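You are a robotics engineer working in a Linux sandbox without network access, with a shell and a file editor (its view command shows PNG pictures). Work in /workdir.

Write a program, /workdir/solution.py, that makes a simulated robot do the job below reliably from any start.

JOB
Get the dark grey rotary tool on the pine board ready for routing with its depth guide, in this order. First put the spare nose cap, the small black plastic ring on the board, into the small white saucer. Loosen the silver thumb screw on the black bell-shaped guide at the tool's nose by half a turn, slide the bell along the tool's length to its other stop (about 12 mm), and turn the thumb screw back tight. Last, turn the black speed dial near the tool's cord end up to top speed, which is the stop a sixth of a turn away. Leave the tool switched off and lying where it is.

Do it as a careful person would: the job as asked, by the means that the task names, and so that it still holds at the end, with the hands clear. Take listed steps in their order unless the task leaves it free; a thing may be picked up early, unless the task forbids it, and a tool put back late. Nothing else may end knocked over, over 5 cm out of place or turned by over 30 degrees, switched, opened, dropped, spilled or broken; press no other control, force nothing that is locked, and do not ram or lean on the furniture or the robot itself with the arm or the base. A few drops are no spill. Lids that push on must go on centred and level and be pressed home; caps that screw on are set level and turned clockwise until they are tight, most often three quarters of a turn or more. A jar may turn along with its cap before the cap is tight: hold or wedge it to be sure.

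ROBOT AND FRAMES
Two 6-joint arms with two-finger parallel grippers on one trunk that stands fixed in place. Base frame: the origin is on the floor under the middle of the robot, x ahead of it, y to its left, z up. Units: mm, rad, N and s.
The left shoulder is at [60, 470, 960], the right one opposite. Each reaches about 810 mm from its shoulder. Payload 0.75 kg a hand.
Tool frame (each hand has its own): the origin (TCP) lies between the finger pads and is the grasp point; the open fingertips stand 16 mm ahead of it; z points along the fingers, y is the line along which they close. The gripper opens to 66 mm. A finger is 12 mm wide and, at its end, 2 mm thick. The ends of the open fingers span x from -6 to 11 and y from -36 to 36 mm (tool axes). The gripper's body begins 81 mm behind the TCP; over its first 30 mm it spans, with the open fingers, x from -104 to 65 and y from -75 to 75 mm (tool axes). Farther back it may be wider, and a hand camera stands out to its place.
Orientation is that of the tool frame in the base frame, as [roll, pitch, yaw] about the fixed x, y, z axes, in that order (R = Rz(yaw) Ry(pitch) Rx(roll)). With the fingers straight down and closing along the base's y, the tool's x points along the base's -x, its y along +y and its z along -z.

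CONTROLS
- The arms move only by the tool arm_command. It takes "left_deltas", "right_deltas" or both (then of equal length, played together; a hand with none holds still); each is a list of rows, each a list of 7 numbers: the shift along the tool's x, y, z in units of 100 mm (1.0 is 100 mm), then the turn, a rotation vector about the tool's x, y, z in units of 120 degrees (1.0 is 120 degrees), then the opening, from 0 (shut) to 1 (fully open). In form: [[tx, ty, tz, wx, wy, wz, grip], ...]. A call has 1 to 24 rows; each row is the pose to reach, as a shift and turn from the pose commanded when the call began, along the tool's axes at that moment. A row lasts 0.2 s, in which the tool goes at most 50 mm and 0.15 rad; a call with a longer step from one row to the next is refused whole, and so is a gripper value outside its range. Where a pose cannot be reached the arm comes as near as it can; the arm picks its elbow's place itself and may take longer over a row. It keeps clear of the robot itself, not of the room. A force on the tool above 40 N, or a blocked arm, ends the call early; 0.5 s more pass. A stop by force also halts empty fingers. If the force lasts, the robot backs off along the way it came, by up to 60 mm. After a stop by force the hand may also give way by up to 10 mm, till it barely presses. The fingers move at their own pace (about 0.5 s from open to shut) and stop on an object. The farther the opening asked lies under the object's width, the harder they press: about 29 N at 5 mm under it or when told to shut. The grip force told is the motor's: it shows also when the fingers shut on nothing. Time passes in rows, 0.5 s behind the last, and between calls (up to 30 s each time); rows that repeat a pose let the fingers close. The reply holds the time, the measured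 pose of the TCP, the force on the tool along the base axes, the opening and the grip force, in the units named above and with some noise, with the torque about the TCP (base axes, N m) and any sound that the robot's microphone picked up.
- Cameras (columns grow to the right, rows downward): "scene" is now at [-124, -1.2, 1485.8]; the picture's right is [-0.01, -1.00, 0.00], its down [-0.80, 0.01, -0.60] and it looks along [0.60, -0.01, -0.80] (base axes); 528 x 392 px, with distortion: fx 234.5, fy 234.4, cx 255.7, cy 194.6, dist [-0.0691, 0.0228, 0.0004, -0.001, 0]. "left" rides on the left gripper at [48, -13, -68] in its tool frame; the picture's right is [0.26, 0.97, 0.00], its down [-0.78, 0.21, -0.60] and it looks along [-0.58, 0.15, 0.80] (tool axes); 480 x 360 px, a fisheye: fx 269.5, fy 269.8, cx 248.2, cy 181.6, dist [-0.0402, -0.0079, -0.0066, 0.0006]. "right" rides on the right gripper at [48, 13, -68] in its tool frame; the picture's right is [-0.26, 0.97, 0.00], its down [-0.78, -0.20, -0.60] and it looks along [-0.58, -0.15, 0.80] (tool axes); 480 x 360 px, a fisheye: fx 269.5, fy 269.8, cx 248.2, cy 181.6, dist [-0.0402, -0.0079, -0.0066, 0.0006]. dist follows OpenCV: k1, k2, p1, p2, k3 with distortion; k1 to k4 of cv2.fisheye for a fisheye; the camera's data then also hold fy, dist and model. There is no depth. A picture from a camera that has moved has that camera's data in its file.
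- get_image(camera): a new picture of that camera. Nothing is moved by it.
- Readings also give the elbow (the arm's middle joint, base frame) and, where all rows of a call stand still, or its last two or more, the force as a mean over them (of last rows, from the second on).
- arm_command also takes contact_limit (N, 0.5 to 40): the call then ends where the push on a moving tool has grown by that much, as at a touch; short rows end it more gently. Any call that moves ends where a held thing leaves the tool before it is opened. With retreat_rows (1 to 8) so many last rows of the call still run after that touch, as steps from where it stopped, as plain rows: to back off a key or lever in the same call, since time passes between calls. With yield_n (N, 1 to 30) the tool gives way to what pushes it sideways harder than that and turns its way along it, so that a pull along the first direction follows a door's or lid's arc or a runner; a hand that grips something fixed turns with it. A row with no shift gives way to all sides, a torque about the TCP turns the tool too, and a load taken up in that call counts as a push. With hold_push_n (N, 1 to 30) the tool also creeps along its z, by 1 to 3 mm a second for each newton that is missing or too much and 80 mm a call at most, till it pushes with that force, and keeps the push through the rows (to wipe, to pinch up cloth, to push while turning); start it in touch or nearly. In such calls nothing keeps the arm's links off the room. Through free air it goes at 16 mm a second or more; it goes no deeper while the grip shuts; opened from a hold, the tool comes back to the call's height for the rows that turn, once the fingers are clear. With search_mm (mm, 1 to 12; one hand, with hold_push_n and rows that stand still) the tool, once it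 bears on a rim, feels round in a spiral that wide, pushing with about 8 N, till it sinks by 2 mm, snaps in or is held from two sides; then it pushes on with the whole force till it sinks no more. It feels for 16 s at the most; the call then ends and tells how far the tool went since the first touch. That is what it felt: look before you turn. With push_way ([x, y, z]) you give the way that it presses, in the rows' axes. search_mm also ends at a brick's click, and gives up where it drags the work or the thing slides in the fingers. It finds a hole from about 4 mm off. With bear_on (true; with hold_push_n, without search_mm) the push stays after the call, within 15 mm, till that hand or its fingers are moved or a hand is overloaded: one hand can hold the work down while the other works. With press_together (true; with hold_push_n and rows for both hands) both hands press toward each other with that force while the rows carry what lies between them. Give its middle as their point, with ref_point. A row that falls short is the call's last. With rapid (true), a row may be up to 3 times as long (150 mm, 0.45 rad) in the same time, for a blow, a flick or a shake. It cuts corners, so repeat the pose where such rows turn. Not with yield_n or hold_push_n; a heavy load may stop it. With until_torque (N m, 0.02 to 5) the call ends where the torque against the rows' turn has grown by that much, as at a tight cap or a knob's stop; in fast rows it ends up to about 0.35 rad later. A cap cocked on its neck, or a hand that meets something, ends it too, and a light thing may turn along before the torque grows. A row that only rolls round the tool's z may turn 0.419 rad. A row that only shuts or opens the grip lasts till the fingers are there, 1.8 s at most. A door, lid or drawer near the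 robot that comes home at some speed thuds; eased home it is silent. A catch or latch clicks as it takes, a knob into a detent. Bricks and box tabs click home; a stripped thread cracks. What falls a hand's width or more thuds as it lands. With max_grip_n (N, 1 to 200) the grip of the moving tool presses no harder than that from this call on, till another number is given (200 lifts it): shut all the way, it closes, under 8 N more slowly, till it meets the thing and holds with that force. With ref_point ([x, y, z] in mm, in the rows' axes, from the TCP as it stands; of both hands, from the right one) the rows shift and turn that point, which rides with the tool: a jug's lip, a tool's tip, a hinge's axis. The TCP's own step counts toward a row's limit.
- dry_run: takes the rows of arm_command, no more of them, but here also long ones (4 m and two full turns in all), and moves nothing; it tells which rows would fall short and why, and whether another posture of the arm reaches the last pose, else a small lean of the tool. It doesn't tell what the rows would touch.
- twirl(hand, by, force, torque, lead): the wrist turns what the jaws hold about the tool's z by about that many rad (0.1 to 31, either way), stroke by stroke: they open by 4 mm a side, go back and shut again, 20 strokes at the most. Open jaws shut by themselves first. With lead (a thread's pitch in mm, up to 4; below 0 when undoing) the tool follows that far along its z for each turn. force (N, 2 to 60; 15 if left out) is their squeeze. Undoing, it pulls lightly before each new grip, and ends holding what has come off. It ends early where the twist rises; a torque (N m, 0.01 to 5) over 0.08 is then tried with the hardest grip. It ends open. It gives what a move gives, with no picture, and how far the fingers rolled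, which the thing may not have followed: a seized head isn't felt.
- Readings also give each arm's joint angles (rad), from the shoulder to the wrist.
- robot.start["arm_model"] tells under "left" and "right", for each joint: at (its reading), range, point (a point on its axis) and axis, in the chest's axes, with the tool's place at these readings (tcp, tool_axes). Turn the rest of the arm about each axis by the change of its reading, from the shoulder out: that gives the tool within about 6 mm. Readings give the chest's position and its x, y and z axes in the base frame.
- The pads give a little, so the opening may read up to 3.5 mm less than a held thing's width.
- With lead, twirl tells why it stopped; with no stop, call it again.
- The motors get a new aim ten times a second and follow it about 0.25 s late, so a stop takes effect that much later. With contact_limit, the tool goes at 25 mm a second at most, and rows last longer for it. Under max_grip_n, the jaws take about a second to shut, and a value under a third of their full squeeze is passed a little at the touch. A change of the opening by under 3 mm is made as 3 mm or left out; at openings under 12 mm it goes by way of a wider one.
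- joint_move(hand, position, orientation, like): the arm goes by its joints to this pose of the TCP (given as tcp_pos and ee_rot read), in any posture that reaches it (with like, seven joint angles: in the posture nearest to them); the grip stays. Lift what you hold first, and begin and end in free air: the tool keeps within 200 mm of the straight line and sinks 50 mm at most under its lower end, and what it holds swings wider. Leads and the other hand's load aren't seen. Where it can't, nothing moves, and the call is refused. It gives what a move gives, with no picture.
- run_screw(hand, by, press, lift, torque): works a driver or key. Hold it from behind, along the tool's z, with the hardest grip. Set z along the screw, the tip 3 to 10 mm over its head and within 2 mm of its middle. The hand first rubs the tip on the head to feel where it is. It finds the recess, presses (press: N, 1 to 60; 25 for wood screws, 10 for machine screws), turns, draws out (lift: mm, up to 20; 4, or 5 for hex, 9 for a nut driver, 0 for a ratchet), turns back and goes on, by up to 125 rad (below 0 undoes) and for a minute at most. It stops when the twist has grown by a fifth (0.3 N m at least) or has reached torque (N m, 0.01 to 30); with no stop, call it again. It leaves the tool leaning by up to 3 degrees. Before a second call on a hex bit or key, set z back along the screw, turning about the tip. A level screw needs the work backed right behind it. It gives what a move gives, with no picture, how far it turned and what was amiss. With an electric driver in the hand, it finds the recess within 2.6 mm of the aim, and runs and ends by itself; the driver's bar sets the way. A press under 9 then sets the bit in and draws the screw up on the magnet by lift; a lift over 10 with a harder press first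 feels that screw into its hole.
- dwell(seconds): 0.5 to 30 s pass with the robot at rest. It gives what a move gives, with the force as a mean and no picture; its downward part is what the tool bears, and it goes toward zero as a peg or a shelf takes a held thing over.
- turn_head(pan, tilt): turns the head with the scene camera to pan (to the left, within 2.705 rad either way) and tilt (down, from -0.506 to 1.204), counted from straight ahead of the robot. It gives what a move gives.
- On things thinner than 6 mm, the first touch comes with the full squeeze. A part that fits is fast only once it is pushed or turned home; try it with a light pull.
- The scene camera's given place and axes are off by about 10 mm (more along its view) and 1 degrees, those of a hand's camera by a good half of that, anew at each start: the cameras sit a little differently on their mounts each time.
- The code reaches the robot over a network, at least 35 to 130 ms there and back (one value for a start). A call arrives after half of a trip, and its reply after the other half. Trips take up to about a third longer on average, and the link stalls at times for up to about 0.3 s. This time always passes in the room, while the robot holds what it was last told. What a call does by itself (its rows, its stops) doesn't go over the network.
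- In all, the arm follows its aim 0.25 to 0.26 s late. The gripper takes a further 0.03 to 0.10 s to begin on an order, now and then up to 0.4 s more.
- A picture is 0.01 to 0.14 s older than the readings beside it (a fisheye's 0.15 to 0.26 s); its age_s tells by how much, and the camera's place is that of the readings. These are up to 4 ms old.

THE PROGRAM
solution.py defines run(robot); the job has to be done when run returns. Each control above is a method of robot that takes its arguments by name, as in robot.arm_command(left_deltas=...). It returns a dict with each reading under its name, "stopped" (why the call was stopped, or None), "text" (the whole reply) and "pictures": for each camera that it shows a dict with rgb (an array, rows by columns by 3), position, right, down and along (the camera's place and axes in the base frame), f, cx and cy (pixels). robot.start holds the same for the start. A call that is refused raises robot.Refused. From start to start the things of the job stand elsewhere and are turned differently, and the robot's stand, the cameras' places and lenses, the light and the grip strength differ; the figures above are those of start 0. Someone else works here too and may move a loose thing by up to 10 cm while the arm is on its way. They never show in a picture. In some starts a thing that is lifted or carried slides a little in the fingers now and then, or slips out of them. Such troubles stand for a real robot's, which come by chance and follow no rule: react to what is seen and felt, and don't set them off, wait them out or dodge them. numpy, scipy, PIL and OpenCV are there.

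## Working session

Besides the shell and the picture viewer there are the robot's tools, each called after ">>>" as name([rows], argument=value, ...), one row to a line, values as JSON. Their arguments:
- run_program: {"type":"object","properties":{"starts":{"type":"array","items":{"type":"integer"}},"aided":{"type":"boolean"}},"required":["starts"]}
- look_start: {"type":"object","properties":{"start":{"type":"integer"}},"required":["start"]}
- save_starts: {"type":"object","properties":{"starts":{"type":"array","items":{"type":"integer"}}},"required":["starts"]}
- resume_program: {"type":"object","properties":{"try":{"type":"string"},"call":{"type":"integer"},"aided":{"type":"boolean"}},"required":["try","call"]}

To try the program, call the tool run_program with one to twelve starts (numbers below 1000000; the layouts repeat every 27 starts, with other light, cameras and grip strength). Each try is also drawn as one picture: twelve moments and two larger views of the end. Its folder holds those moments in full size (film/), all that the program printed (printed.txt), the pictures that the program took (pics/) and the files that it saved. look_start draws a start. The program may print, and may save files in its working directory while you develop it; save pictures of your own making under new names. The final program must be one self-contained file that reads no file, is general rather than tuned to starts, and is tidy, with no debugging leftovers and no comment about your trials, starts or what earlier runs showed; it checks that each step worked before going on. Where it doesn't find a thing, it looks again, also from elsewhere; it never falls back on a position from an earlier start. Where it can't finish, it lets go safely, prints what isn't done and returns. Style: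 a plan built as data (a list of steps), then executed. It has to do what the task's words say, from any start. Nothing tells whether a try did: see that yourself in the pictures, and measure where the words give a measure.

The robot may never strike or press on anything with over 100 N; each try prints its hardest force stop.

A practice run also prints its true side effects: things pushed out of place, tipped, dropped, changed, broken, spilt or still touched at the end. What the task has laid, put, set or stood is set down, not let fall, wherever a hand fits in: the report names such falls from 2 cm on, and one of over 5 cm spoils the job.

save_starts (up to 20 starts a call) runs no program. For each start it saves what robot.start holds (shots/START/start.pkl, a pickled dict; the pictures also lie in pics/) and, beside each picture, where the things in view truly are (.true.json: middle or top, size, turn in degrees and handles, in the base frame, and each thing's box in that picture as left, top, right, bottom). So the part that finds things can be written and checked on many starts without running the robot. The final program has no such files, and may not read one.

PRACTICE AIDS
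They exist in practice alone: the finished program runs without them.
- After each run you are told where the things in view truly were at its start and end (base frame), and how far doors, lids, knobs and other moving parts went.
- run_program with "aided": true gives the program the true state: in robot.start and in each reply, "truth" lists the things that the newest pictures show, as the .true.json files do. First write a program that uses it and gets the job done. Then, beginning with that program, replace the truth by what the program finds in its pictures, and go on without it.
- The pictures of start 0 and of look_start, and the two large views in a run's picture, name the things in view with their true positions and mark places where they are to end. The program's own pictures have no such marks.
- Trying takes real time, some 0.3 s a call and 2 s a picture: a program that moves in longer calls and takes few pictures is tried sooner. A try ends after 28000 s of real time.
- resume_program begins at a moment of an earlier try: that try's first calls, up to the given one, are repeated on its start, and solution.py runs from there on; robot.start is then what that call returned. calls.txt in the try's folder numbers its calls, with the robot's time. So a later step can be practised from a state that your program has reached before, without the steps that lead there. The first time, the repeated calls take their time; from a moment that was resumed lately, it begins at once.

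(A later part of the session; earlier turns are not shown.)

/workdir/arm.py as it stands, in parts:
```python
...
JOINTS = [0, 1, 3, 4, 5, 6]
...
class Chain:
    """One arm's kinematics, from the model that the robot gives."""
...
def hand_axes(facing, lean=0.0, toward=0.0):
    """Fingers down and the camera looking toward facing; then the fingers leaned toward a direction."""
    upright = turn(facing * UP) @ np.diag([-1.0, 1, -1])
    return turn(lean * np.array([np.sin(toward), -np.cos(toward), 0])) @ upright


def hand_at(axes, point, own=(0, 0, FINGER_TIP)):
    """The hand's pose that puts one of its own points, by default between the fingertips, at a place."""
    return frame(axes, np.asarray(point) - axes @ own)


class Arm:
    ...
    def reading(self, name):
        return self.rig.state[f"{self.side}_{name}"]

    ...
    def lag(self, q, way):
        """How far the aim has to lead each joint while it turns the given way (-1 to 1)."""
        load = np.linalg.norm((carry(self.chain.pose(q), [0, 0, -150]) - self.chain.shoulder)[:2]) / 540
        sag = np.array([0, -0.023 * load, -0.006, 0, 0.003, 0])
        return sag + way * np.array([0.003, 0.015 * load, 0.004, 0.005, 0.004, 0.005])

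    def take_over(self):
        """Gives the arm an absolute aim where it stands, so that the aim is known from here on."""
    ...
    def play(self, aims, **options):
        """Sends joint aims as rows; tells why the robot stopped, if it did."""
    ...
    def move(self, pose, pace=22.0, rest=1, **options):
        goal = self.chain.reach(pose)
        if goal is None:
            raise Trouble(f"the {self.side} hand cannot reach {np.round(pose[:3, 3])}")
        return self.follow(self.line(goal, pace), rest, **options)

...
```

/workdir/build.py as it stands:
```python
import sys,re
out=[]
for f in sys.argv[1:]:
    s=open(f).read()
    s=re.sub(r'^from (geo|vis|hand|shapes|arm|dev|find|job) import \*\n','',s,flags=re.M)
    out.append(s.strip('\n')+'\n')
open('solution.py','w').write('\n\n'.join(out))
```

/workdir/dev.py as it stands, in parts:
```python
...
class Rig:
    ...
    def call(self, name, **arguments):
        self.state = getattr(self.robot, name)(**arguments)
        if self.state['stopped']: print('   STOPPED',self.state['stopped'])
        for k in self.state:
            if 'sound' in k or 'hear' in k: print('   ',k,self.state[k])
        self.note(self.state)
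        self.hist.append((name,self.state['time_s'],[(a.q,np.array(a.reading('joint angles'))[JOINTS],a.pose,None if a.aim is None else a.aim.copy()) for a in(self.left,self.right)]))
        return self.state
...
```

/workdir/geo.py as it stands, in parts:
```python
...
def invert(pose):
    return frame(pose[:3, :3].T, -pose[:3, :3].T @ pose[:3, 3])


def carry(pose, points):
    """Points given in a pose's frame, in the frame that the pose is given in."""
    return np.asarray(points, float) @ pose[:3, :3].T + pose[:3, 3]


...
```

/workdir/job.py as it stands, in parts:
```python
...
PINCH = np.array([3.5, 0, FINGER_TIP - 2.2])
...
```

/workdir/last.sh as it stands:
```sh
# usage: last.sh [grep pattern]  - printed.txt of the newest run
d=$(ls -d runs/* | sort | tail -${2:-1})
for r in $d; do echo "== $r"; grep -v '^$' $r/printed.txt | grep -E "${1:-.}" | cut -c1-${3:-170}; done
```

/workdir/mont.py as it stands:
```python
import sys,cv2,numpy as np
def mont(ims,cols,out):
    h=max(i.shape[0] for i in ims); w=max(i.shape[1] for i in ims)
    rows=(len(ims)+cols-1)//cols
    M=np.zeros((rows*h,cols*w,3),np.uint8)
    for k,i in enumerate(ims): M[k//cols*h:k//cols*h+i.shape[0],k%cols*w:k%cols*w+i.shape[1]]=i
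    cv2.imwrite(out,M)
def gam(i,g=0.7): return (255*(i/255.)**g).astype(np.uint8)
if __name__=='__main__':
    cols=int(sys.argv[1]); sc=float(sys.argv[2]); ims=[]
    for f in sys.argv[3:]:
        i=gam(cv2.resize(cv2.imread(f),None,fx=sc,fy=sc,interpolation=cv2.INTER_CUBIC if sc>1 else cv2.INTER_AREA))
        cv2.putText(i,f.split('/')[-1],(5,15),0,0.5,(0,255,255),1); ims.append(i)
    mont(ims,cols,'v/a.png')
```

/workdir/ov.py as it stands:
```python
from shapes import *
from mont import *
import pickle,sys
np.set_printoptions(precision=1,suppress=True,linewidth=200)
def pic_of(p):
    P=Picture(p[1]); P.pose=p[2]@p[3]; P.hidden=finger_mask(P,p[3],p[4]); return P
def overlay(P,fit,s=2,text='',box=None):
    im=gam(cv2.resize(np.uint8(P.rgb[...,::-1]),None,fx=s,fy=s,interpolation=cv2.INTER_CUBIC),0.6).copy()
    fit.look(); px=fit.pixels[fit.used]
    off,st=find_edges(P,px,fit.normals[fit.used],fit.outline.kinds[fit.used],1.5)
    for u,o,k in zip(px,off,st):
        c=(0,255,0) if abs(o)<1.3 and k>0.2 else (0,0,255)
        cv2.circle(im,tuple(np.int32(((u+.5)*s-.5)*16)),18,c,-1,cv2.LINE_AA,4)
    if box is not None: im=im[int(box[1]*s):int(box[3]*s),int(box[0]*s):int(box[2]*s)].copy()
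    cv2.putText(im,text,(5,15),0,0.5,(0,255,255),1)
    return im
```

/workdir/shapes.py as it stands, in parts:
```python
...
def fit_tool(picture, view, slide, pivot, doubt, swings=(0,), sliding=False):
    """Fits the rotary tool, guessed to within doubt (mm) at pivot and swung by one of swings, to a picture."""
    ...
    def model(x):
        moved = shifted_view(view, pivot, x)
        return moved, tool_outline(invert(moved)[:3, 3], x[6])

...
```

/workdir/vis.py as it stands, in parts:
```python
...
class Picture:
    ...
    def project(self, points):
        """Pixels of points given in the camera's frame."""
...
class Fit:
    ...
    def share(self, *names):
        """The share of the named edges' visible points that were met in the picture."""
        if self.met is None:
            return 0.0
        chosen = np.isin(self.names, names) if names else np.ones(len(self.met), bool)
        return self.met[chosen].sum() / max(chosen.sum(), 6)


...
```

```bash
cd /workdir && sh last.sh '^>|STOP|lean' 2 125 | sed 's/ dial 120.0//'
```

```text
== runs/017_start0
   lean left 0.0
   lean right 20.0
   lean right 22.0
   lean right 29.0
   lean right 0.0
   lean left 10.0
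   lean left 12.0
   lean left 18.0
   lean left 25.0
> held gap 50.0 t 41.2 | screw 0.0 509 28 838 roll 0.01 bell -0.0 tool 508 137 805 -179.0
   lean right 14.0
   lean right 30.0
> gripped 18 t 68.8 | screw 0.4 509 28 838 roll 0.0 bell 0.0 tool 508 136 805 -180.0
> turned 48.3 M 0.06 gap 13.3 t 75.4 | screw 44.2 511 30 838 roll 0.01 bell 0.0 tool 510 139 805 -179.0
> gripped 17 t 87.5 | screw 44.6 510 29 838 roll 0.0 bell 0.0 tool 509 138 805 -180.0
> turned 48.9 M 0.18 gap 13.7 t 92.9 | screw 95.7 511 30 838 roll 0.01 bell -0.0 tool 510 139 805 -179.0
> gripped 19 t 105.3 | screw 95.6 510 29 838 roll 0.0 bell 1.1 tool 509 138 805 -180.0
> turned 49.1 M 0.08 gap 13.3 t 111.5 | screw 144.1 512 30 840 roll 0.01 bell -0.0 tool 510 139 806 -179.0
> gripped 18 t 124.0 | screw 143.9 510 29 838 roll 0.0 bell 1.0 tool 509 138 805 -180.0
> turned 48.8 M 0.08 gap 13.3 t 130.6 | screw 180.0 511 29 840 roll 0.01 bell 1.0 tool 510 139 806 -179.0
> gripped 17 t 147.8 | screw 179.9 509 28 838 roll 0.0 bell 1.0 tool 509 138 805 -180.0
> turned 48.7 M 0.04 gap 13.3 t 154.4 | screw 180.0 510 28 838 roll 0.0 bell 1.2 tool 509 138 805 -180.0
> gripped 24 t 165.9 | screw 180.0 510 28 838 roll 0.0 bell 1.8 tool 509 138 805 -180.0
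> pull t 169.1 | screw 179.8 508 21 838 roll 0.0 bell 6.8 tool 508 137 805 180.0
> pull t 172.5 | screw 179.8 508 19 838 roll 0.0 bell 8.9 tool 508 137 805 180.0
> pull t 175.8 | screw 179.2 506 14 839 roll 0.0 bell 12.0 tool 507 135 806 179.0
> let go t 178.2 | screw 179.1 506 15 838 roll 0.0 bell 12.0 tool 507 135 805 179.0
> gripped 16 t 187.2 | screw 179.1 509 19 838 roll 0.0 bell 9.5 tool 509 137 805 180.0
> pulled t 189.2 | screw 179.4 507 16 839 roll 0.0 bell 12.0 tool 508 136 806 180.0
> turned -48.5 M 0.17 gap 13.3 t 195.6 | screw 135.4 504 13 838 roll 0.0 bell 12.0 tool 506 134 805 179.0
> gripped 16 t 214.8 | screw 135.4 504 16 838 roll -0.02 bell 11.0 tool 507 136 805 179.0
> pulled t 216.8 | screw 135.8 502 14 840 roll -0.02 bell 12.0 tool 506 134 806 178.0
> turned -49.0 M 0.11 gap 13.3 t 222.4 | screw 96.0 500 13 838 roll -0.03 bell 12.0 tool 505 133 805 178.0
> gripped 17 t 240.9 | screw 96.0 500 15 838 roll -0.04 bell 11.2 tool 506 134 805 178.0
> pulled t 242.9 | screw 96.0 498 13 838 roll -0.04 bell 12.0 tool 505 133 805 178.0
> turned -49.4 M 0.11 gap 13.3 t 249.1 | screw 90.7 494 10 839 roll -0.04 bell 12.0 tool 502 130 806 177.0
> gripped 17 t 260.8 | screw 90.5 499 13 838 roll -0.04 bell 12.0 tool 505 134 805 178.0
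> turned -48.7 M 0.07 gap 13.7 t 268.1 | screw 40.9 497 12 839 roll -0.04 bell 12.0 tool 504 133 806 177.0
> gripped 16 t 278.2 | screw 40.6 506 18 838 roll -0.01 bell 12.0 tool 509 138 805 179.0
> turned -48.8 M 0.11 gap 13.7 t 285.2 | screw -0.0 499 14 838 roll -0.01 bell 12.0 tool 506 135 805 177.0
   lean right 0.0
> let go t 297.5 | screw 0.0 502 15 838 roll -0.01 bell 12.0 tool 507 135 805 178.0
   lean left 0.0
> gripped 9 t 326.6 | screw 0.0 502 15 838 roll -0.01 bell 12.0 dial 119.9 tool 506 135 805 178.0
> turned 33.9 M -0.14 gap 20.7 t 329.8 | screw 0.0 558 20 838 roll 0.0 bell 12.0 dial 128.7 tool 520 135 806 -162.0
> gripped 8 t 339.7 | screw 0.0 555 20 838 roll -0.01 bell 12.0 dial 128.7 tool 519 135 805 -162.0
> turned 34.1 M -0.16 gap 20.7 t 343.2 | screw 0.0 554 19 838 roll -0.05 bell 12.0 dial 158.3 tool 519 134 805 -162.0
   lean left 0.0
> end t 354.8 | screw 0.0 556 20 838 roll -0.01 bell 12.0 dial 158.4 tool 520 135 805 -162.0
== runs/017_start7
   lean left 0.0
   lean right 29.0
   lean right 32.0
   lean right 39.0
   lean right 0.0
   lean left 2.0
   lean left 4.0
   lean left 10.0
   lean left 25.0
> held gap 50.3 t 42.8 | screw 0.0 510 77 838 roll 0.0 bell -0.0 tool 510 186 805 -180.0
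   lean right 25.0
   lean right 38.0
> gripped 19 t 70.0 | screw -0.0 508 75 838 roll 0.0 bell 0.0 tool 509 183 805 179.0
> turned 49.2 M 0.17 gap 13.6 t 76.9 | screw 43.0 511 77 839 roll 0.0 bell 0.0 tool 511 185 806 -180.0
> gripped 18 t 91.8 | screw 43.1 508 75 838 roll 0.0 bell 0.0 tool 509 184 805 179.0
> turned 49.0 M 0.18 gap 13.6 t 99.3 | screw 94.0 511 77 839 roll 0.01 bell -0.0 tool 511 185 806 -180.0
> gripped 19 t 114.0 | screw 94.4 508 76 838 roll -0.01 bell 0.4 tool 510 185 805 179.0
> turned 49.0 M 0.16 gap 13.3 t 120.8 | screw 142.2 510 77 839 roll 0.0 bell 0.1 tool 511 186 806 180.0
> gripped 18 t 131.4 | screw 141.6 509 75 838 roll 0.0 bell 1.6 tool 510 185 805 179.0
> turned 49.3 M -0.12 gap 13.3 t 139.3 | screw 180.0 509 74 839 roll 0.0 bell 2.8 tool 511 185 806 179.0
> gripped 18 t 152.7 | screw 179.9 507 73 838 roll 0.0 bell 3.1 tool 510 185 805 179.0
> turned 48.8 M -0.09 gap 13.3 t 160.7 | screw 180.0 510 74 841 roll 0.01 bell 3.1 tool 511 185 806 179.0
> gripped 23 t 179.2 | screw 179.6 506 74 838 roll 0.0 bell 2.2 tool 509 185 805 178.0
> pull t 182.8 | screw 179.3 506 68 838 roll 0.0 bell 7.9 tool 509 184 805 178.0
> pull t 186.5 | screw 178.3 505 63 838 roll 0.0 bell 12.0 tool 509 184 805 178.0
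> pull t 190.2 | screw 178.4 502 60 840 roll 0.0 bell 12.0 tool 507 180 806 178.0
> let go t 192.8 | screw 178.3 504 61 838 roll 0.0 bell 12.0 tool 508 182 805 178.0
> gripped 19 t 205.5 | screw 178.7 505 61 838 roll 0.0 bell 12.0 tool 508 182 805 178.0
> pulled t 207.8 | screw 179.6 501 59 839 roll 0.0 bell 12.0 tool 506 179 806 178.0
> turned -48.8 M 0.12 gap 13.3 t 214.3 | screw 131.8 501 59 839 roll 0.0 bell 12.0 tool 507 179 806 177.0
> gripped 19 t 225.4 | screw 131.8 504 61 838 roll 0.0 bell 12.0 tool 508 182 805 178.0
> pulled t 227.7 | screw 133.1 500 58 839 roll 0.0 bell 12.0 tool 506 179 806 177.0
> turned -48.7 M -0.15 gap 13.3 t 234.5 | screw 90.1 500 59 838 roll 0.0 bell 12.0 tool 506 179 805 177.0
> gripped 18 t 245.8 | screw 90.2 502 60 838 roll 0.0 bell 12.0 tool 507 181 805 177.0
> pulled t 248.8 | screw 90.4 499 58 840 roll -0.02 bell 12.0 tool 506 178 806 177.0
> turned -48.5 M -0.18 gap 13.9 t 254.9 | screw 43.5 499 58 839 roll -0.02 bell 12.0 tool 506 179 805 177.0
> gripped 19 t 267.1 | screw 42.6 502 61 838 roll -0.02 bell 12.0 tool 508 181 805 177.0
> turned -48.1 M -0.11 gap 13.6 t 273.4 | screw -0.0 501 61 838 roll -0.03 bell 12.0 tool 507 181 805 177.0
> gripped 18 t 284.8 | screw -0.0 502 61 838 roll -0.02 bell 12.0 tool 508 182 805 177.0
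> turned -48.6 M 0.2 gap 13.6 t 291.8 | screw -0.0 502 63 840 roll -0.02 bell 12.0 tool 508 183 806 177.0
   lean right 0.0
> let go t 305.9 | screw 0.0 504 62 838 roll 0.0 bell 12.0 tool 509 183 806 177.0
   lean left 0.0
> gripped 8 t 334.3 | screw 0.0 504 62 838 roll 0.01 bell 12.0 dial 119.9 tool 509 183 806 178.0
> turned 34.0 M -0.16 gap 20.7 t 338.1 | screw 0.0 506 62 838 roll 0.03 bell 12.0 dial 152.1 tool 510 183 806 178.0
> gripped 9 t 347.6 | screw 0.0 506 62 838 roll 0.03 bell 12.0 dial 152.1 tool 510 183 806 178.0
> turned 33.9 M -0.22 gap 20.7 t 351.5 | screw 0.0 510 62 838 roll 0.03 bell 12.0 dial 180.0 tool 511 182 806 179.0
   lean left 0.0
> end t 364.1 | screw 0.0 508 61 838 roll 0.0 bell 12.0 dial 180.0 tool 510 182 805 179.0
```

```bash
cd /workdir && cat > tl.py <<'E'
import pickle,sys,numpy as np
pics,lags,hist=pickle.load(open(f'runs/{sys.argv[1]}/log.pkl','rb'))
last=None
for i,p in enumerate(pics):
    t=p[5].get(sys.argv[2]); c=t and (t['centre'],t.get('yaw'))
    if c!=last: print(i,p[0],c)
    last=c
E
python3 tl.py 017_start7 'oil saucer'; ls runs/017_start7/film; grep -A14 'screw 135.4 504 13' runs/017_start0/printed.txt | head -0; grep -v '^$' runs/017_start0/printed.txt | awk '/screw 96.0 500 13/,/screw 40.9/' | cut -c1-170
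```

```text
0 right ([444.0, 16.0, 794.0], -2.0)
18 right ([443.0, 15.0, 794.0], -1.0)
31 right ([442.0, 15.0, 794.0], -1.0)
34 right ([441.0, 14.0, 794.0], -1.0)
38 right ([439.0, 12.0, 794.0], -4.0)
39 right ([437.0, 9.0, 794.0], -7.0)
40 right ([433.0, 7.0, 794.0], -9.0)
45 right ([432.0, 6.0, 794.0], -9.0)
49 right ([431.0, 5.0, 794.0], -9.0)
53 right ([430.0, 5.0, 794.0], -10.0)
00_0s.png
01_22s.png
02_43s.png
03_70s.png
04_89s.png
05_112s.png
06_139s.png
07_170s.png
08_201s.png
09_255s.png
10_309s.png
11_364s.png
> turned -49.0 M 0.11 gap 13.3 t 222.4 | screw 96.0 500 13 838 roll -0.03 bell 12.0 dial 120.0 tool 505 133 805 178.0
  lost 0.5571428571428572
  see 49 r d 0.1 0.1 sl 12.0 sh 0.63 0.83 in [ 5.8 -0.2 12.7] gap 13.3 tip 25.9
  lost 0.5511363636363636
  see 50 r d 0.0 0.1 sl 12.0 sh 0.59 0.82 in [ 5.4  4.3 12.4] gap 29.2 tip 25.3
  see 51 r d 4.5 1.4 sl 12.0 sh 0.62 0.57 in [ 4.6 -3.5 15.3] gap 29.2 tip 27.7
 m [ 3.8  0.1 -1.3] m [ 0.9 -0.5 -2.1] m [-0.4  1.2  0.4] m [ 0.6 -1.2 -2.4] m [-0.   0.4  2.4] m [0.5 1.2 2.7] m [ 1.3  0.3 -1.5] m [0.6 0.2 2.3] m [1.9 1.8 5.2]
  see 52 r d 2.7 0.5 sl 12.0 sh 0.67 0.65 in [0.3 0.  9.2] gap 16.3 tip 20.5
> gripped 17 t 240.9 | screw 96.0 500 15 838 roll -0.04 bell 11.2 dial 120.0 tool 506 134 805 178.0
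> pulled t 242.9 | screw 96.0 498 13 838 roll -0.04 bell 12.0 dial 120.0 tool 505 133 805 178.0
> turned -49.4 M 0.11 gap 13.3 t 249.1 | screw 90.7 494 10 839 roll -0.04 bell 12.0 dial 120.0 tool 502 130 806 177.0
  lost 0.4129353233830846
  see 53 r d 0.0 0.0 sl 12.0 sh 0.61 0.77 in [10.3 -0.   9.6] gap 13.3 tip 24.9
  lost 0.5741935483870968
  see 54 r d 4.9 0.8 sl 12.0 sh 0.57 0.70 in [ 5.4  1.3 11.7] gap 30.0 tip 24.9
  lost 0.5987261146496815
  see 55 r d 0.0 0.0 sl 12.0 sh 0.60 0.64 in [ 4.3 -3.1 16. ] gap 30.3 tip 28.4
 m [ 3.5  0.7 -1.8] m [0.6 0.1 0.6]
  see 56 r d 1.7 0.9 sl 12.0 sh 0.65 0.39 in [ 4.5  0.9 11.8] gap 14.1 tip 24.5
> gripped 17 t 260.8 | screw 90.5 499 13 838 roll -0.04 bell 12.0 dial 120.0 tool 505 134 805 178.0
> turned -48.7 M 0.07 gap 13.7 t 268.1 | screw 40.9 497 12 839 roll -0.04 bell 12.0 dial 120.0 tool 504 133 806 177.0
```

View /workdir/runs/017_start7/film.png

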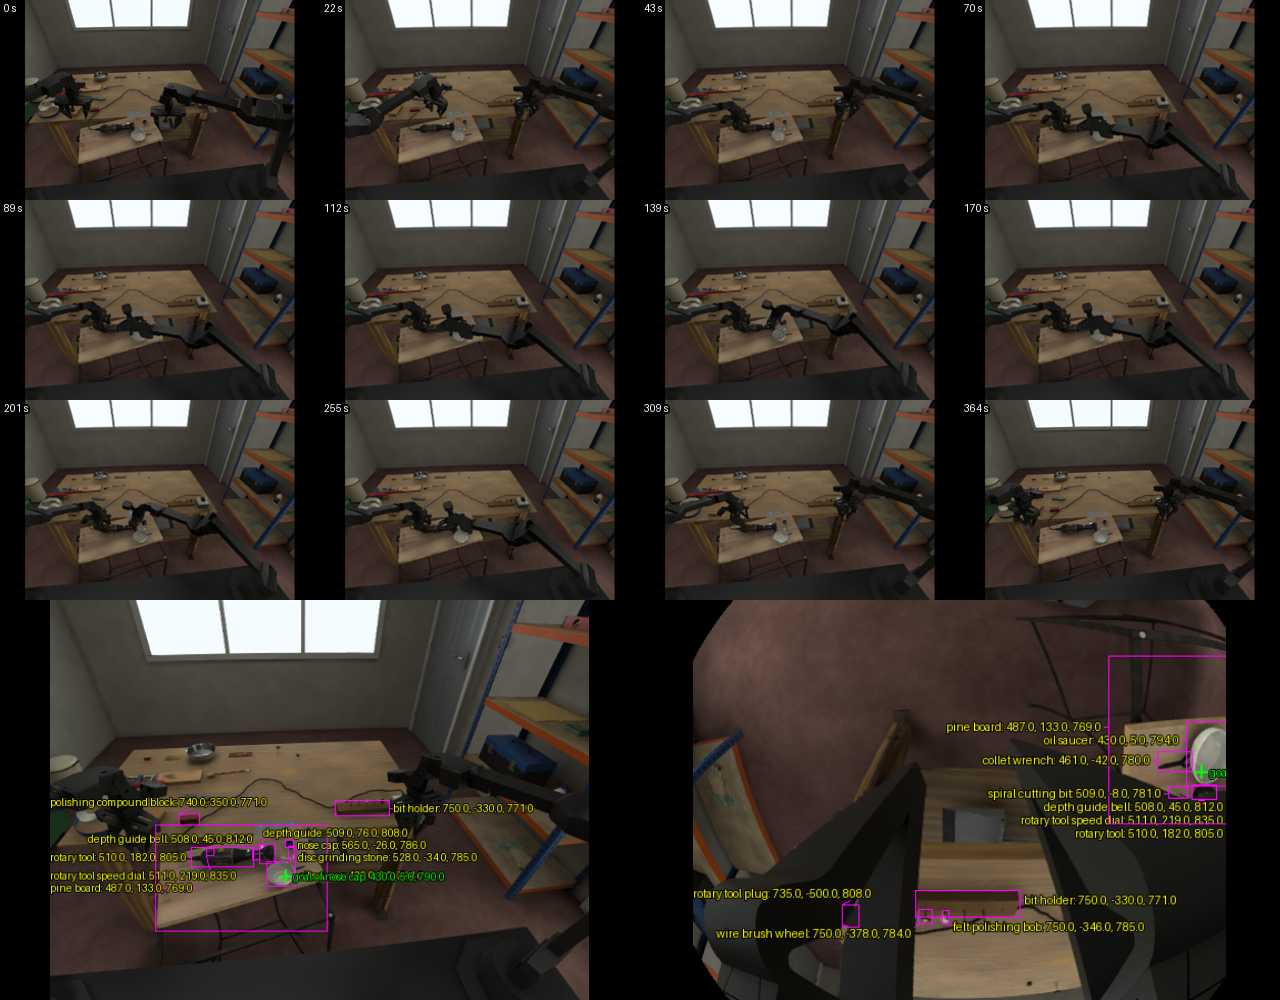

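```bash
cd /workdir && cat > h1.py <<'E'
from job import *
pics,lags,hist=pickle.load(open(f'runs/{sys.argv[1]}/log.pkl','rb')) if (sys:=__import__('sys')) else 0
t0,t1=map(float,sys.argv[2:4]); k=int(sys.argv[4])
st=pickle.load(open('shots/0/start.pkl','rb')); C=Chain(st,['left','right'][k])
np.set_printoptions(precision=0,suppress=True,linewidth=200)
# aim stored with a call is the one before it
for a,b,c in zip(hist,hist[1:],hist[2:]):
    if t0<=b[1]<=t1:
        q0,q1,aim0,aim1=a[2][k][0],b[2][k][0],b[2][k][3],c[2][k][3]
        f=lambda v:' '.join('%4.0f'%x for x in v*1000)
        print('%.1f'%b[1],'daim',f(aim1-aim0),'| dq',f(q1-q0),'| aim-q',f(aim1-q1),'| z %.1f el %.2f'%(carry(b[2][k][2],PINCH)[2],q1[2]))
E
python3 h1.py 017_start0 222 243 1; python3 h1.py 017_start0 139 150 1
```

```text
222.4 daim  135   -1    5 -533   22 1206 | dq  137    3    0 -535   15 1212 | aim-q   -2  -28    0   -3    6   -3 | z 840.4 el 0.82
224.6 daim    0    0    0    0    0    0 | dq   -2    0    1   -5    1   -0 | aim-q    0  -28   -0    2    5   -3 | z 840.1 el 0.82
229.6 daim -120    3   -8  492   -7 -1171 | dq -117   -4   -8  493   -0 -1173 | aim-q   -3  -22    0    1   -2   -1 | z 844.1 el 0.81
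230.9 daim   -4   -4    7    8  -23  -12 | dq   -4    0    1    9  -13  -11 | aim-q   -3  -25    6    1  -12   -3 | z 844.9 el 0.81
232.1 daim    4    0   -0  -10   -0   10 | dq   -0    0    7  -12   -9   10 | aim-q    1  -26   -1    3   -3   -2 | z 842.4 el 0.82
233.3 daim   -1    0   -4   11   -1  -11 | dq    0   -0   -7   14    5  -10 | aim-q   -1  -25    2    0   -9   -3 | z 845.2 el 0.81
234.6 daim    0   -0    4  -11    1   11 | dq    0    1   13   -8  -13    5 | aim-q   -0  -26   -8   -3    5    3 | z 840.4 el 0.83
235.8 daim    0    1  -10    4   12   -4 | dq    0   -0   -0   -2    4    4 | aim-q   -0  -25  -18    3   12   -6 | z 840.1 el 0.83
236.9 daim   -0   -0    1    6   -2   -5 | dq    0   -0  -13    4   16   -6 | aim-q   -1  -25   -4    5   -5   -4 | z 844.3 el 0.81
238.2 daim   -1   -0    9   -2  -10    3 | dq    0    1   11   -1  -16   -2 | aim-q   -1  -26   -6    3   -0    0 | z 840.5 el 0.82
239.3 daim    1    1  -11   -8   14    9 | dq   -0    0    8    0   -2    0 | aim-q   -0  -26  -26   -6   16    9 | z 837.6 el 0.83
240.9 daim    0    0    0    0    0    0 | dq   -1   -1   -1   -5   13   -6 | aim-q    1  -25  -24   -0    3   15 | z 837.5 el 0.83
242.9 daim    2   -1    8  -25   26    1 | dq    4   -0   -4  -16   18   -3 | aim-q   -1  -25  -12   -9   11   19 | z 837.0 el 0.83
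140.0 daim  -17    3  -15   77   14  -45 | dq   -9   -2  -15   76   22  -44 | aim-q   -4  -23   -1   -3   -9    3 | z 843.8 el 0.84
141.2 daim    3   -2   12  -13  -12   13 | dq   -0    1    5  -11   -7   16 | aim-q   -1  -26    7   -4  -14   -1 | z 842.8 el 0.84
142.4 daim   -0    1   -2   11    2  -11 | dq    1    0    7    5   -7   -6 | aim-q   -2  -26   -2    1   -4   -6 | z 840.1 el 0.85
143.6 daim   -0    0   -8   -6    4    1 | dq   -1    0    0   -1   -2   -3 | aim-q   -2  -25  -10   -4    1   -2 | z 840.1 el 0.85
144.8 daim   -0    0   -0   -5   -4    8 | dq   -0   -1   -5   -0    4   -0 | aim-q   -2  -25   -5   -9   -7    6 | z 842.5 el 0.84
146.0 daim    1   -1   10   -1   -3    3 | dq   -0    1    3    0   -6   -0 | aim-q   -0  -26    1  -10   -4   10 | z 841.3 el 0.85
147.8 daim    0    0    0    0    0    0 | dq    1   -0   -1   -1    7    5 | aim-q   -1  -26    3   -8  -11    5 | z 841.4 el 0.84
```

```bash
cd /workdir && cat e6.py; grep -n "joint_move" e*.py | head
```

```text
from dev import *
def run(robot):
    rig=Rig(robot)
    L,R=rig.left,rig.right
    L.take_over(); R.take_over()
    R.move(hand_at(hand_axes(0),[300,-450,1020]))
    raw=lambda: np.array(L.reading('joint angles'))[JOINTS]
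    b=-0.77
    for r in (585,560,530,490):
        P=L.chain.shoulder+r*np.array([np.cos(b),np.sin(b),0]); P[2]=875
        L.move(hand_at(hand_axes(b),P))
        q=L.q; a0=q+L.lag(q,0); r0=raw(); print(r,r0)
        L.play([a0]); e=np.eye(6)/1000
        def jm(a=a0):
            pose=L.chain.pose(a); L.aim=a.copy()
            rig.call("joint_move", hand='left', position=pose[:3, 3].tolist(),orientation=Rotation.from_matrix(pose[:3, :3]).as_euler("xyz").tolist(),like=list(L.reading("joint angles")))
        tests=[('roll+-',lambda k:L.play([a0+e[5]*100*(k%2)]*2)),('elbow ramp 1',lambda k:L.play([a0+e[2]*(k if k<15 else 30-k)]*2))]
        for name,f in tests:
            jm(); o=[];t0=rig.state['time_s']
            for k in range(30): f(k); o.append(np.r_[(raw()-r0)*1000,L.pose[2,3]-P[2]-16])
            o=np.array(o); print(name,'sd z %.2f'%o[:,6].std())
            for j in (2,4): print('  ',j,' '.join('%3.0f'%x for x in o[:,j]))
    rig.save()
e2.py:9:    g.last=robot.joint_move(hand=h,position=list(p),orientation=list(Rot.from_matrix(R).as_euler('xyz'))); g.cmd[h]=(p,R); g.show(h); print(g.last['text'])
e6.py:16:            rig.call("joint_move", hand='left', position=pose[:3, 3].tolist(),orientation=Rotation.from_matrix(pose[:3, :3]).as_euler("xyz").tolist(),like=list(L.reading("joint angles")))
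```

```bash
cd /workdir && cat > e7.py <<'E'
from dev import *
def run(robot):
    rig=Rig(robot)
    L,R=rig.left,rig.right
    L.take_over(); R.take_over()
    L.move(hand_at(hand_axes(0),[300,450,1020]))
    raw=lambda: np.array(R.reading('joint angles'))[JOINTS]
    b=0.83
    P=R.chain.shoulder+668*np.array([np.cos(b),np.sin(b),0]); P[2]=900
    R.move(hand_at(hand_axes(b,0.45,b),P))
    q=R.q; a0=q+R.lag(q,0); r0=raw(); print(r0)
    R.play([a0]); e=np.eye(6)/1000
    def jm(a=a0):
        pose=R.chain.pose(a); R.aim=a.copy()
        rig.call("joint_move", hand='right', position=pose[:3, 3].tolist(),orientation=Rotation.from_matrix(pose[:3, :3]).as_euler("xyz").tolist(),like=list(R.reading("joint angles")))
    tests=[('rows2',lambda k:R.play([a0+e[2]*30*(k%2)]*2)),('rows6',lambda k:R.play([a0+e[2]*30*(k%2)]*6)),('jm',lambda k:jm(a0+e[2]*30*(k%2))),
      ('limit',lambda k:R.play([a0+e[2]*30*(k%2)]*2,contact_limit=30)),
      ('rows then still',lambda k:(R.play([a0+e[2]*30*(k%2)]),R.play([R.aim]*2))),
      ('rows then jm',lambda k:(R.play([a0+e[2]*30*(k%2)]),jm(R.aim)))]
    for name,f in tests:
        jm(); o=[];t0=rig.state['time_s']
        for k in range(30): f(k); o.append(np.r_[(raw()-r0)*1000,R.pose[2,3]-P[2]-16])
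        o=np.array(o); print(name,'sd z %.2f %.2f'%(o[0::2,6].std(),o[1::2,6].std()),'sd q',o[0::2,:6].std(0),'t %.1f'%((rig.state['time_s']-t0)/30))
        for j in (2,): print('  ',j,' '.join('%3.0f'%x for x in o[:,j]))
E
python3 build.py geo.py vis.py hand.py shapes.py arm.py dev.py e7.py
```

```text
(no output)
```

>>> run_program(starts=[0], aided=true)

```text
start 0: the program ran to its end; ended at 269 s after 252 calls; force stops 0; side effects: none; picture: runs/018_start0/film.png
truly, at the start (base frame, mm): nose cap middle [565.0, -76.0, 786.0], turned 90.0 degrees; oil saucer middle [411.0, 71.0, 794.0], turned -180.0 degrees; depth guide bell middle [510.0, 10.0, 812.0], slid to -0.0 (shut 0.0, open 12.0); rotary tool speed dial middle [510.0, 173.0, 835.0], turned to 120.0 degrees (shut 0.0, open 180.0); collet wrench middle [460.0, -87.0, 780.0], turned 99.0 degrees; spiral cutting bit middle [509.0, -58.0, 780.0], turned 163.0 degrees; depth guide middle [510.0, 29.0, 808.0], turned -180.0 degrees; disc grinding stone middle [528.0, -84.0, 785.0], turned -74.0 degrees; rotary tool power switch middle [510.0, 139.0, 834.0], slid to 0.0 (shut 0.0, open 13.0); rotary tool middle [510.0, 136.0, 805.0], turned -180.0 degrees; pine board middle [487.0, 83.0, 769.0], turned 104.0 degrees
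truly, at the end (base frame, mm): nose cap middle [565.0, -76.0, 786.0], turned 90.0 degrees; oil saucer middle [411.0, 71.0, 794.0], turned -180.0 degrees; depth guide thumb screw middle [510.0, 27.0, 838.0], turned to 0.0 degrees (shut 0.0, open 180.0); depth guide bell middle [510.0, 10.0, 812.0], slid to -0.0 (shut 0.0, open 12.0); rotary tool speed dial middle [510.0, 173.0, 835.0], turned to 120.0 degrees (shut 0.0, open 180.0); shaft lock button middle [510.0, 56.0, 825.0], slid to -0.0 (shut 0.0, open 3.0); router bit middle [510.0, 11.0, 809.0], turned -180.0 degrees; depth guide middle [510.0, 29.0, 808.0], turned -180.0 degrees; spiral cutting bit middle [509.0, -58.0, 780.0], turned 163.0 degrees; disc grinding stone middle [528.0, -84.0, 785.0], turned -74.0 degrees; rotary tool power switch middle [510.0, 139.0, 834.0], slid to 0.0 (shut 0.0, open 13.0); pine board middle [487.0, 83.0, 769.0], turned 104.0 degrees; collet wrench middle [460.0, -87.0, 780.0], turned 99.0 degrees; rotary tool middle [510.0, 136.0, 805.0], turned -180.0 degrees; rotary tool cord middle [812.0, -59.0, 769.0]; polishing compound block middle [740.0, 300.0, 771.0], turned 96.0 degrees
truly, parts that move: depth guide bell slides from 0 (shut) to 12 (open) mm: -0 at the start, -0 to -0 on the way, -0 at the end; rotary tool speed dial turns from 0 (shut) to 180 (open) degrees: 120 at the start, 120 to 120 on the way, 120 at the end; rotary tool power switch slides from 0 (shut) to 13 (open) mm: 0 at the start, 0 to 0 on the way, 0 at the end; depth guide thumb screw turns from 0 (shut) to 180 (open) degrees: 0 at the start, 0 to 0 on the way, 0 at the end; shaft lock button slides from 0 (shut) to 3 (open) mm: -0 at the start, -0 to -0 on the way, -0 at the end
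[ 0.8  0.9  0.7 -0.   1.1 -0. ]
rows2 sd z 4.15 4.16 sd q [ 0.   1.3 10.6  1.2  6.   0. ] t 1.0
   2  12  36   0  28  -9  12  10  33  21  17  15  24   7  33  17  19  15  24  14  22   8  26  -2  -4 -16  26  -9   3   3  24
rows6 sd z 4.20 4.42 sd q [ 0.8  1.2 11.4  1.4  6.9  0.4] t 1.8
   2  -4  14   3  40  12  31  19  28  17  24  24  52  17  31   5  19  -6  49   0  17 -20  14  -4  33   0  22  14  29   8  10
jm sd z 1.21 2.61 sd q [0.  1.  3.4 1.5 3.2 0. ] t 0.8
   2   7  24   5  24   3  10   0  26   1  35   1  24   3  31   3  10   8  19   7  35   8  29  -4  14   7  26   7  24   3  26
   STOPPED stopped in row 2 (right hand): the force on the tool changed by as much as was asked; the commanded pose now lies on the row's line, as far along as the tool got
limit sd z 3.80 3.24 sd q [0.9 1.2 9.8 1.5 6.2 0.4] t 1.3
   2   0  31  10  36  17  24  10  31   7  22  -4  22   8  19  -6  24 -14  24  10  36  -6  22  14  22   7  19  -6  33  22  50
rows then still sd z 3.91 4.11 sd q [ 0.5  1.6 11.6  1.5  6.3  0.9] t 1.8
   2   3  22 -20  42   5  15 -16  15  -2  12  -2  38   8  31  -4  19   0   8 -13  21 -13  26 -18   5 -23  -2 -34   3 -18  12
rows then jm sd z 2.49 2.60 sd q [0.  1.2 6.9 1.3 4.  0. ] t 1.7
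   2   1  19  -9  33   3  33   1  22   7  42  -7  29  -6  19  -9  24   5  31   0  28 -13  29   5  43   3  33  -7  36  12  19
```

```bash
cd /workdir && cat > o2.py <<'E'
from ov import *
run=sys.argv[1]
pics,lags,hist=pickle.load(open(f'runs/{run}/log.pkl','rb'))
ims=[]
for i in map(int,sys.argv[2:]):
    p=pics[i]; P=pic_of(p); tool,sl,piv=p[6]; tsl=p[5]['depth guide bell']['now']
    f=fit_tool(P,invert(P.pose)@tool,tsl,piv,3)
    g=fit_tool(P,f.model(f.x)[0],tsl,piv,3,sliding=True)
    print(i,tsl,'share %.2f -> %.2f slide %.1f'%(f.share(),g.share(),g.x[6]),{n:round(float(f.share(n)),2) for n in sorted(set(f.names))})
    c=P.project(carry(f.model(f.x)[0],piv+[-10 if piv[0]==0 else 10,0,-15])); x0=int(np.clip(c[0]-130,0,220)); y0=int(np.clip(c[1]-100,0,160))
    ims.append(overlay(P,f,3,str(i),(x0,y0,x0+260,y0+200)))
mont(ims,2,'v/a.png')
E
python3 o2.py 017_start0 13 50 51 69
```

```text
13 -0.0 share 0.65 -> 0.68 slide -1.6 {'bell': 0.72, 'body': 0.44, 'boss': 0.54, 'button': 0.5, 'screw': 0.89, 'stripe': 0.62}
50 9.7 share 0.60 -> 0.59 slide 9.7 {'bell': 0.96, 'body': 0.62, 'boss': 0.38, 'button': 0.38, 'dial': 0.0, 'screw': 0.82, 'stripe': 0.4, 'switch': 0.27}
51 9.9 share 0.62 -> 0.59 slide 7.7 {'bell': 0.66, 'body': 0.61, 'boss': 0.55, 'button': 0.56, 'screw': 0.61, 'stripe': 0.67, 'switch': 0.5}
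69 12.0 share 0.74 -> 0.77 slide 12.0 {'body': 0.76, 'dial': 0.79, 'stripe': 0.0, 'switch': 0.67}
```

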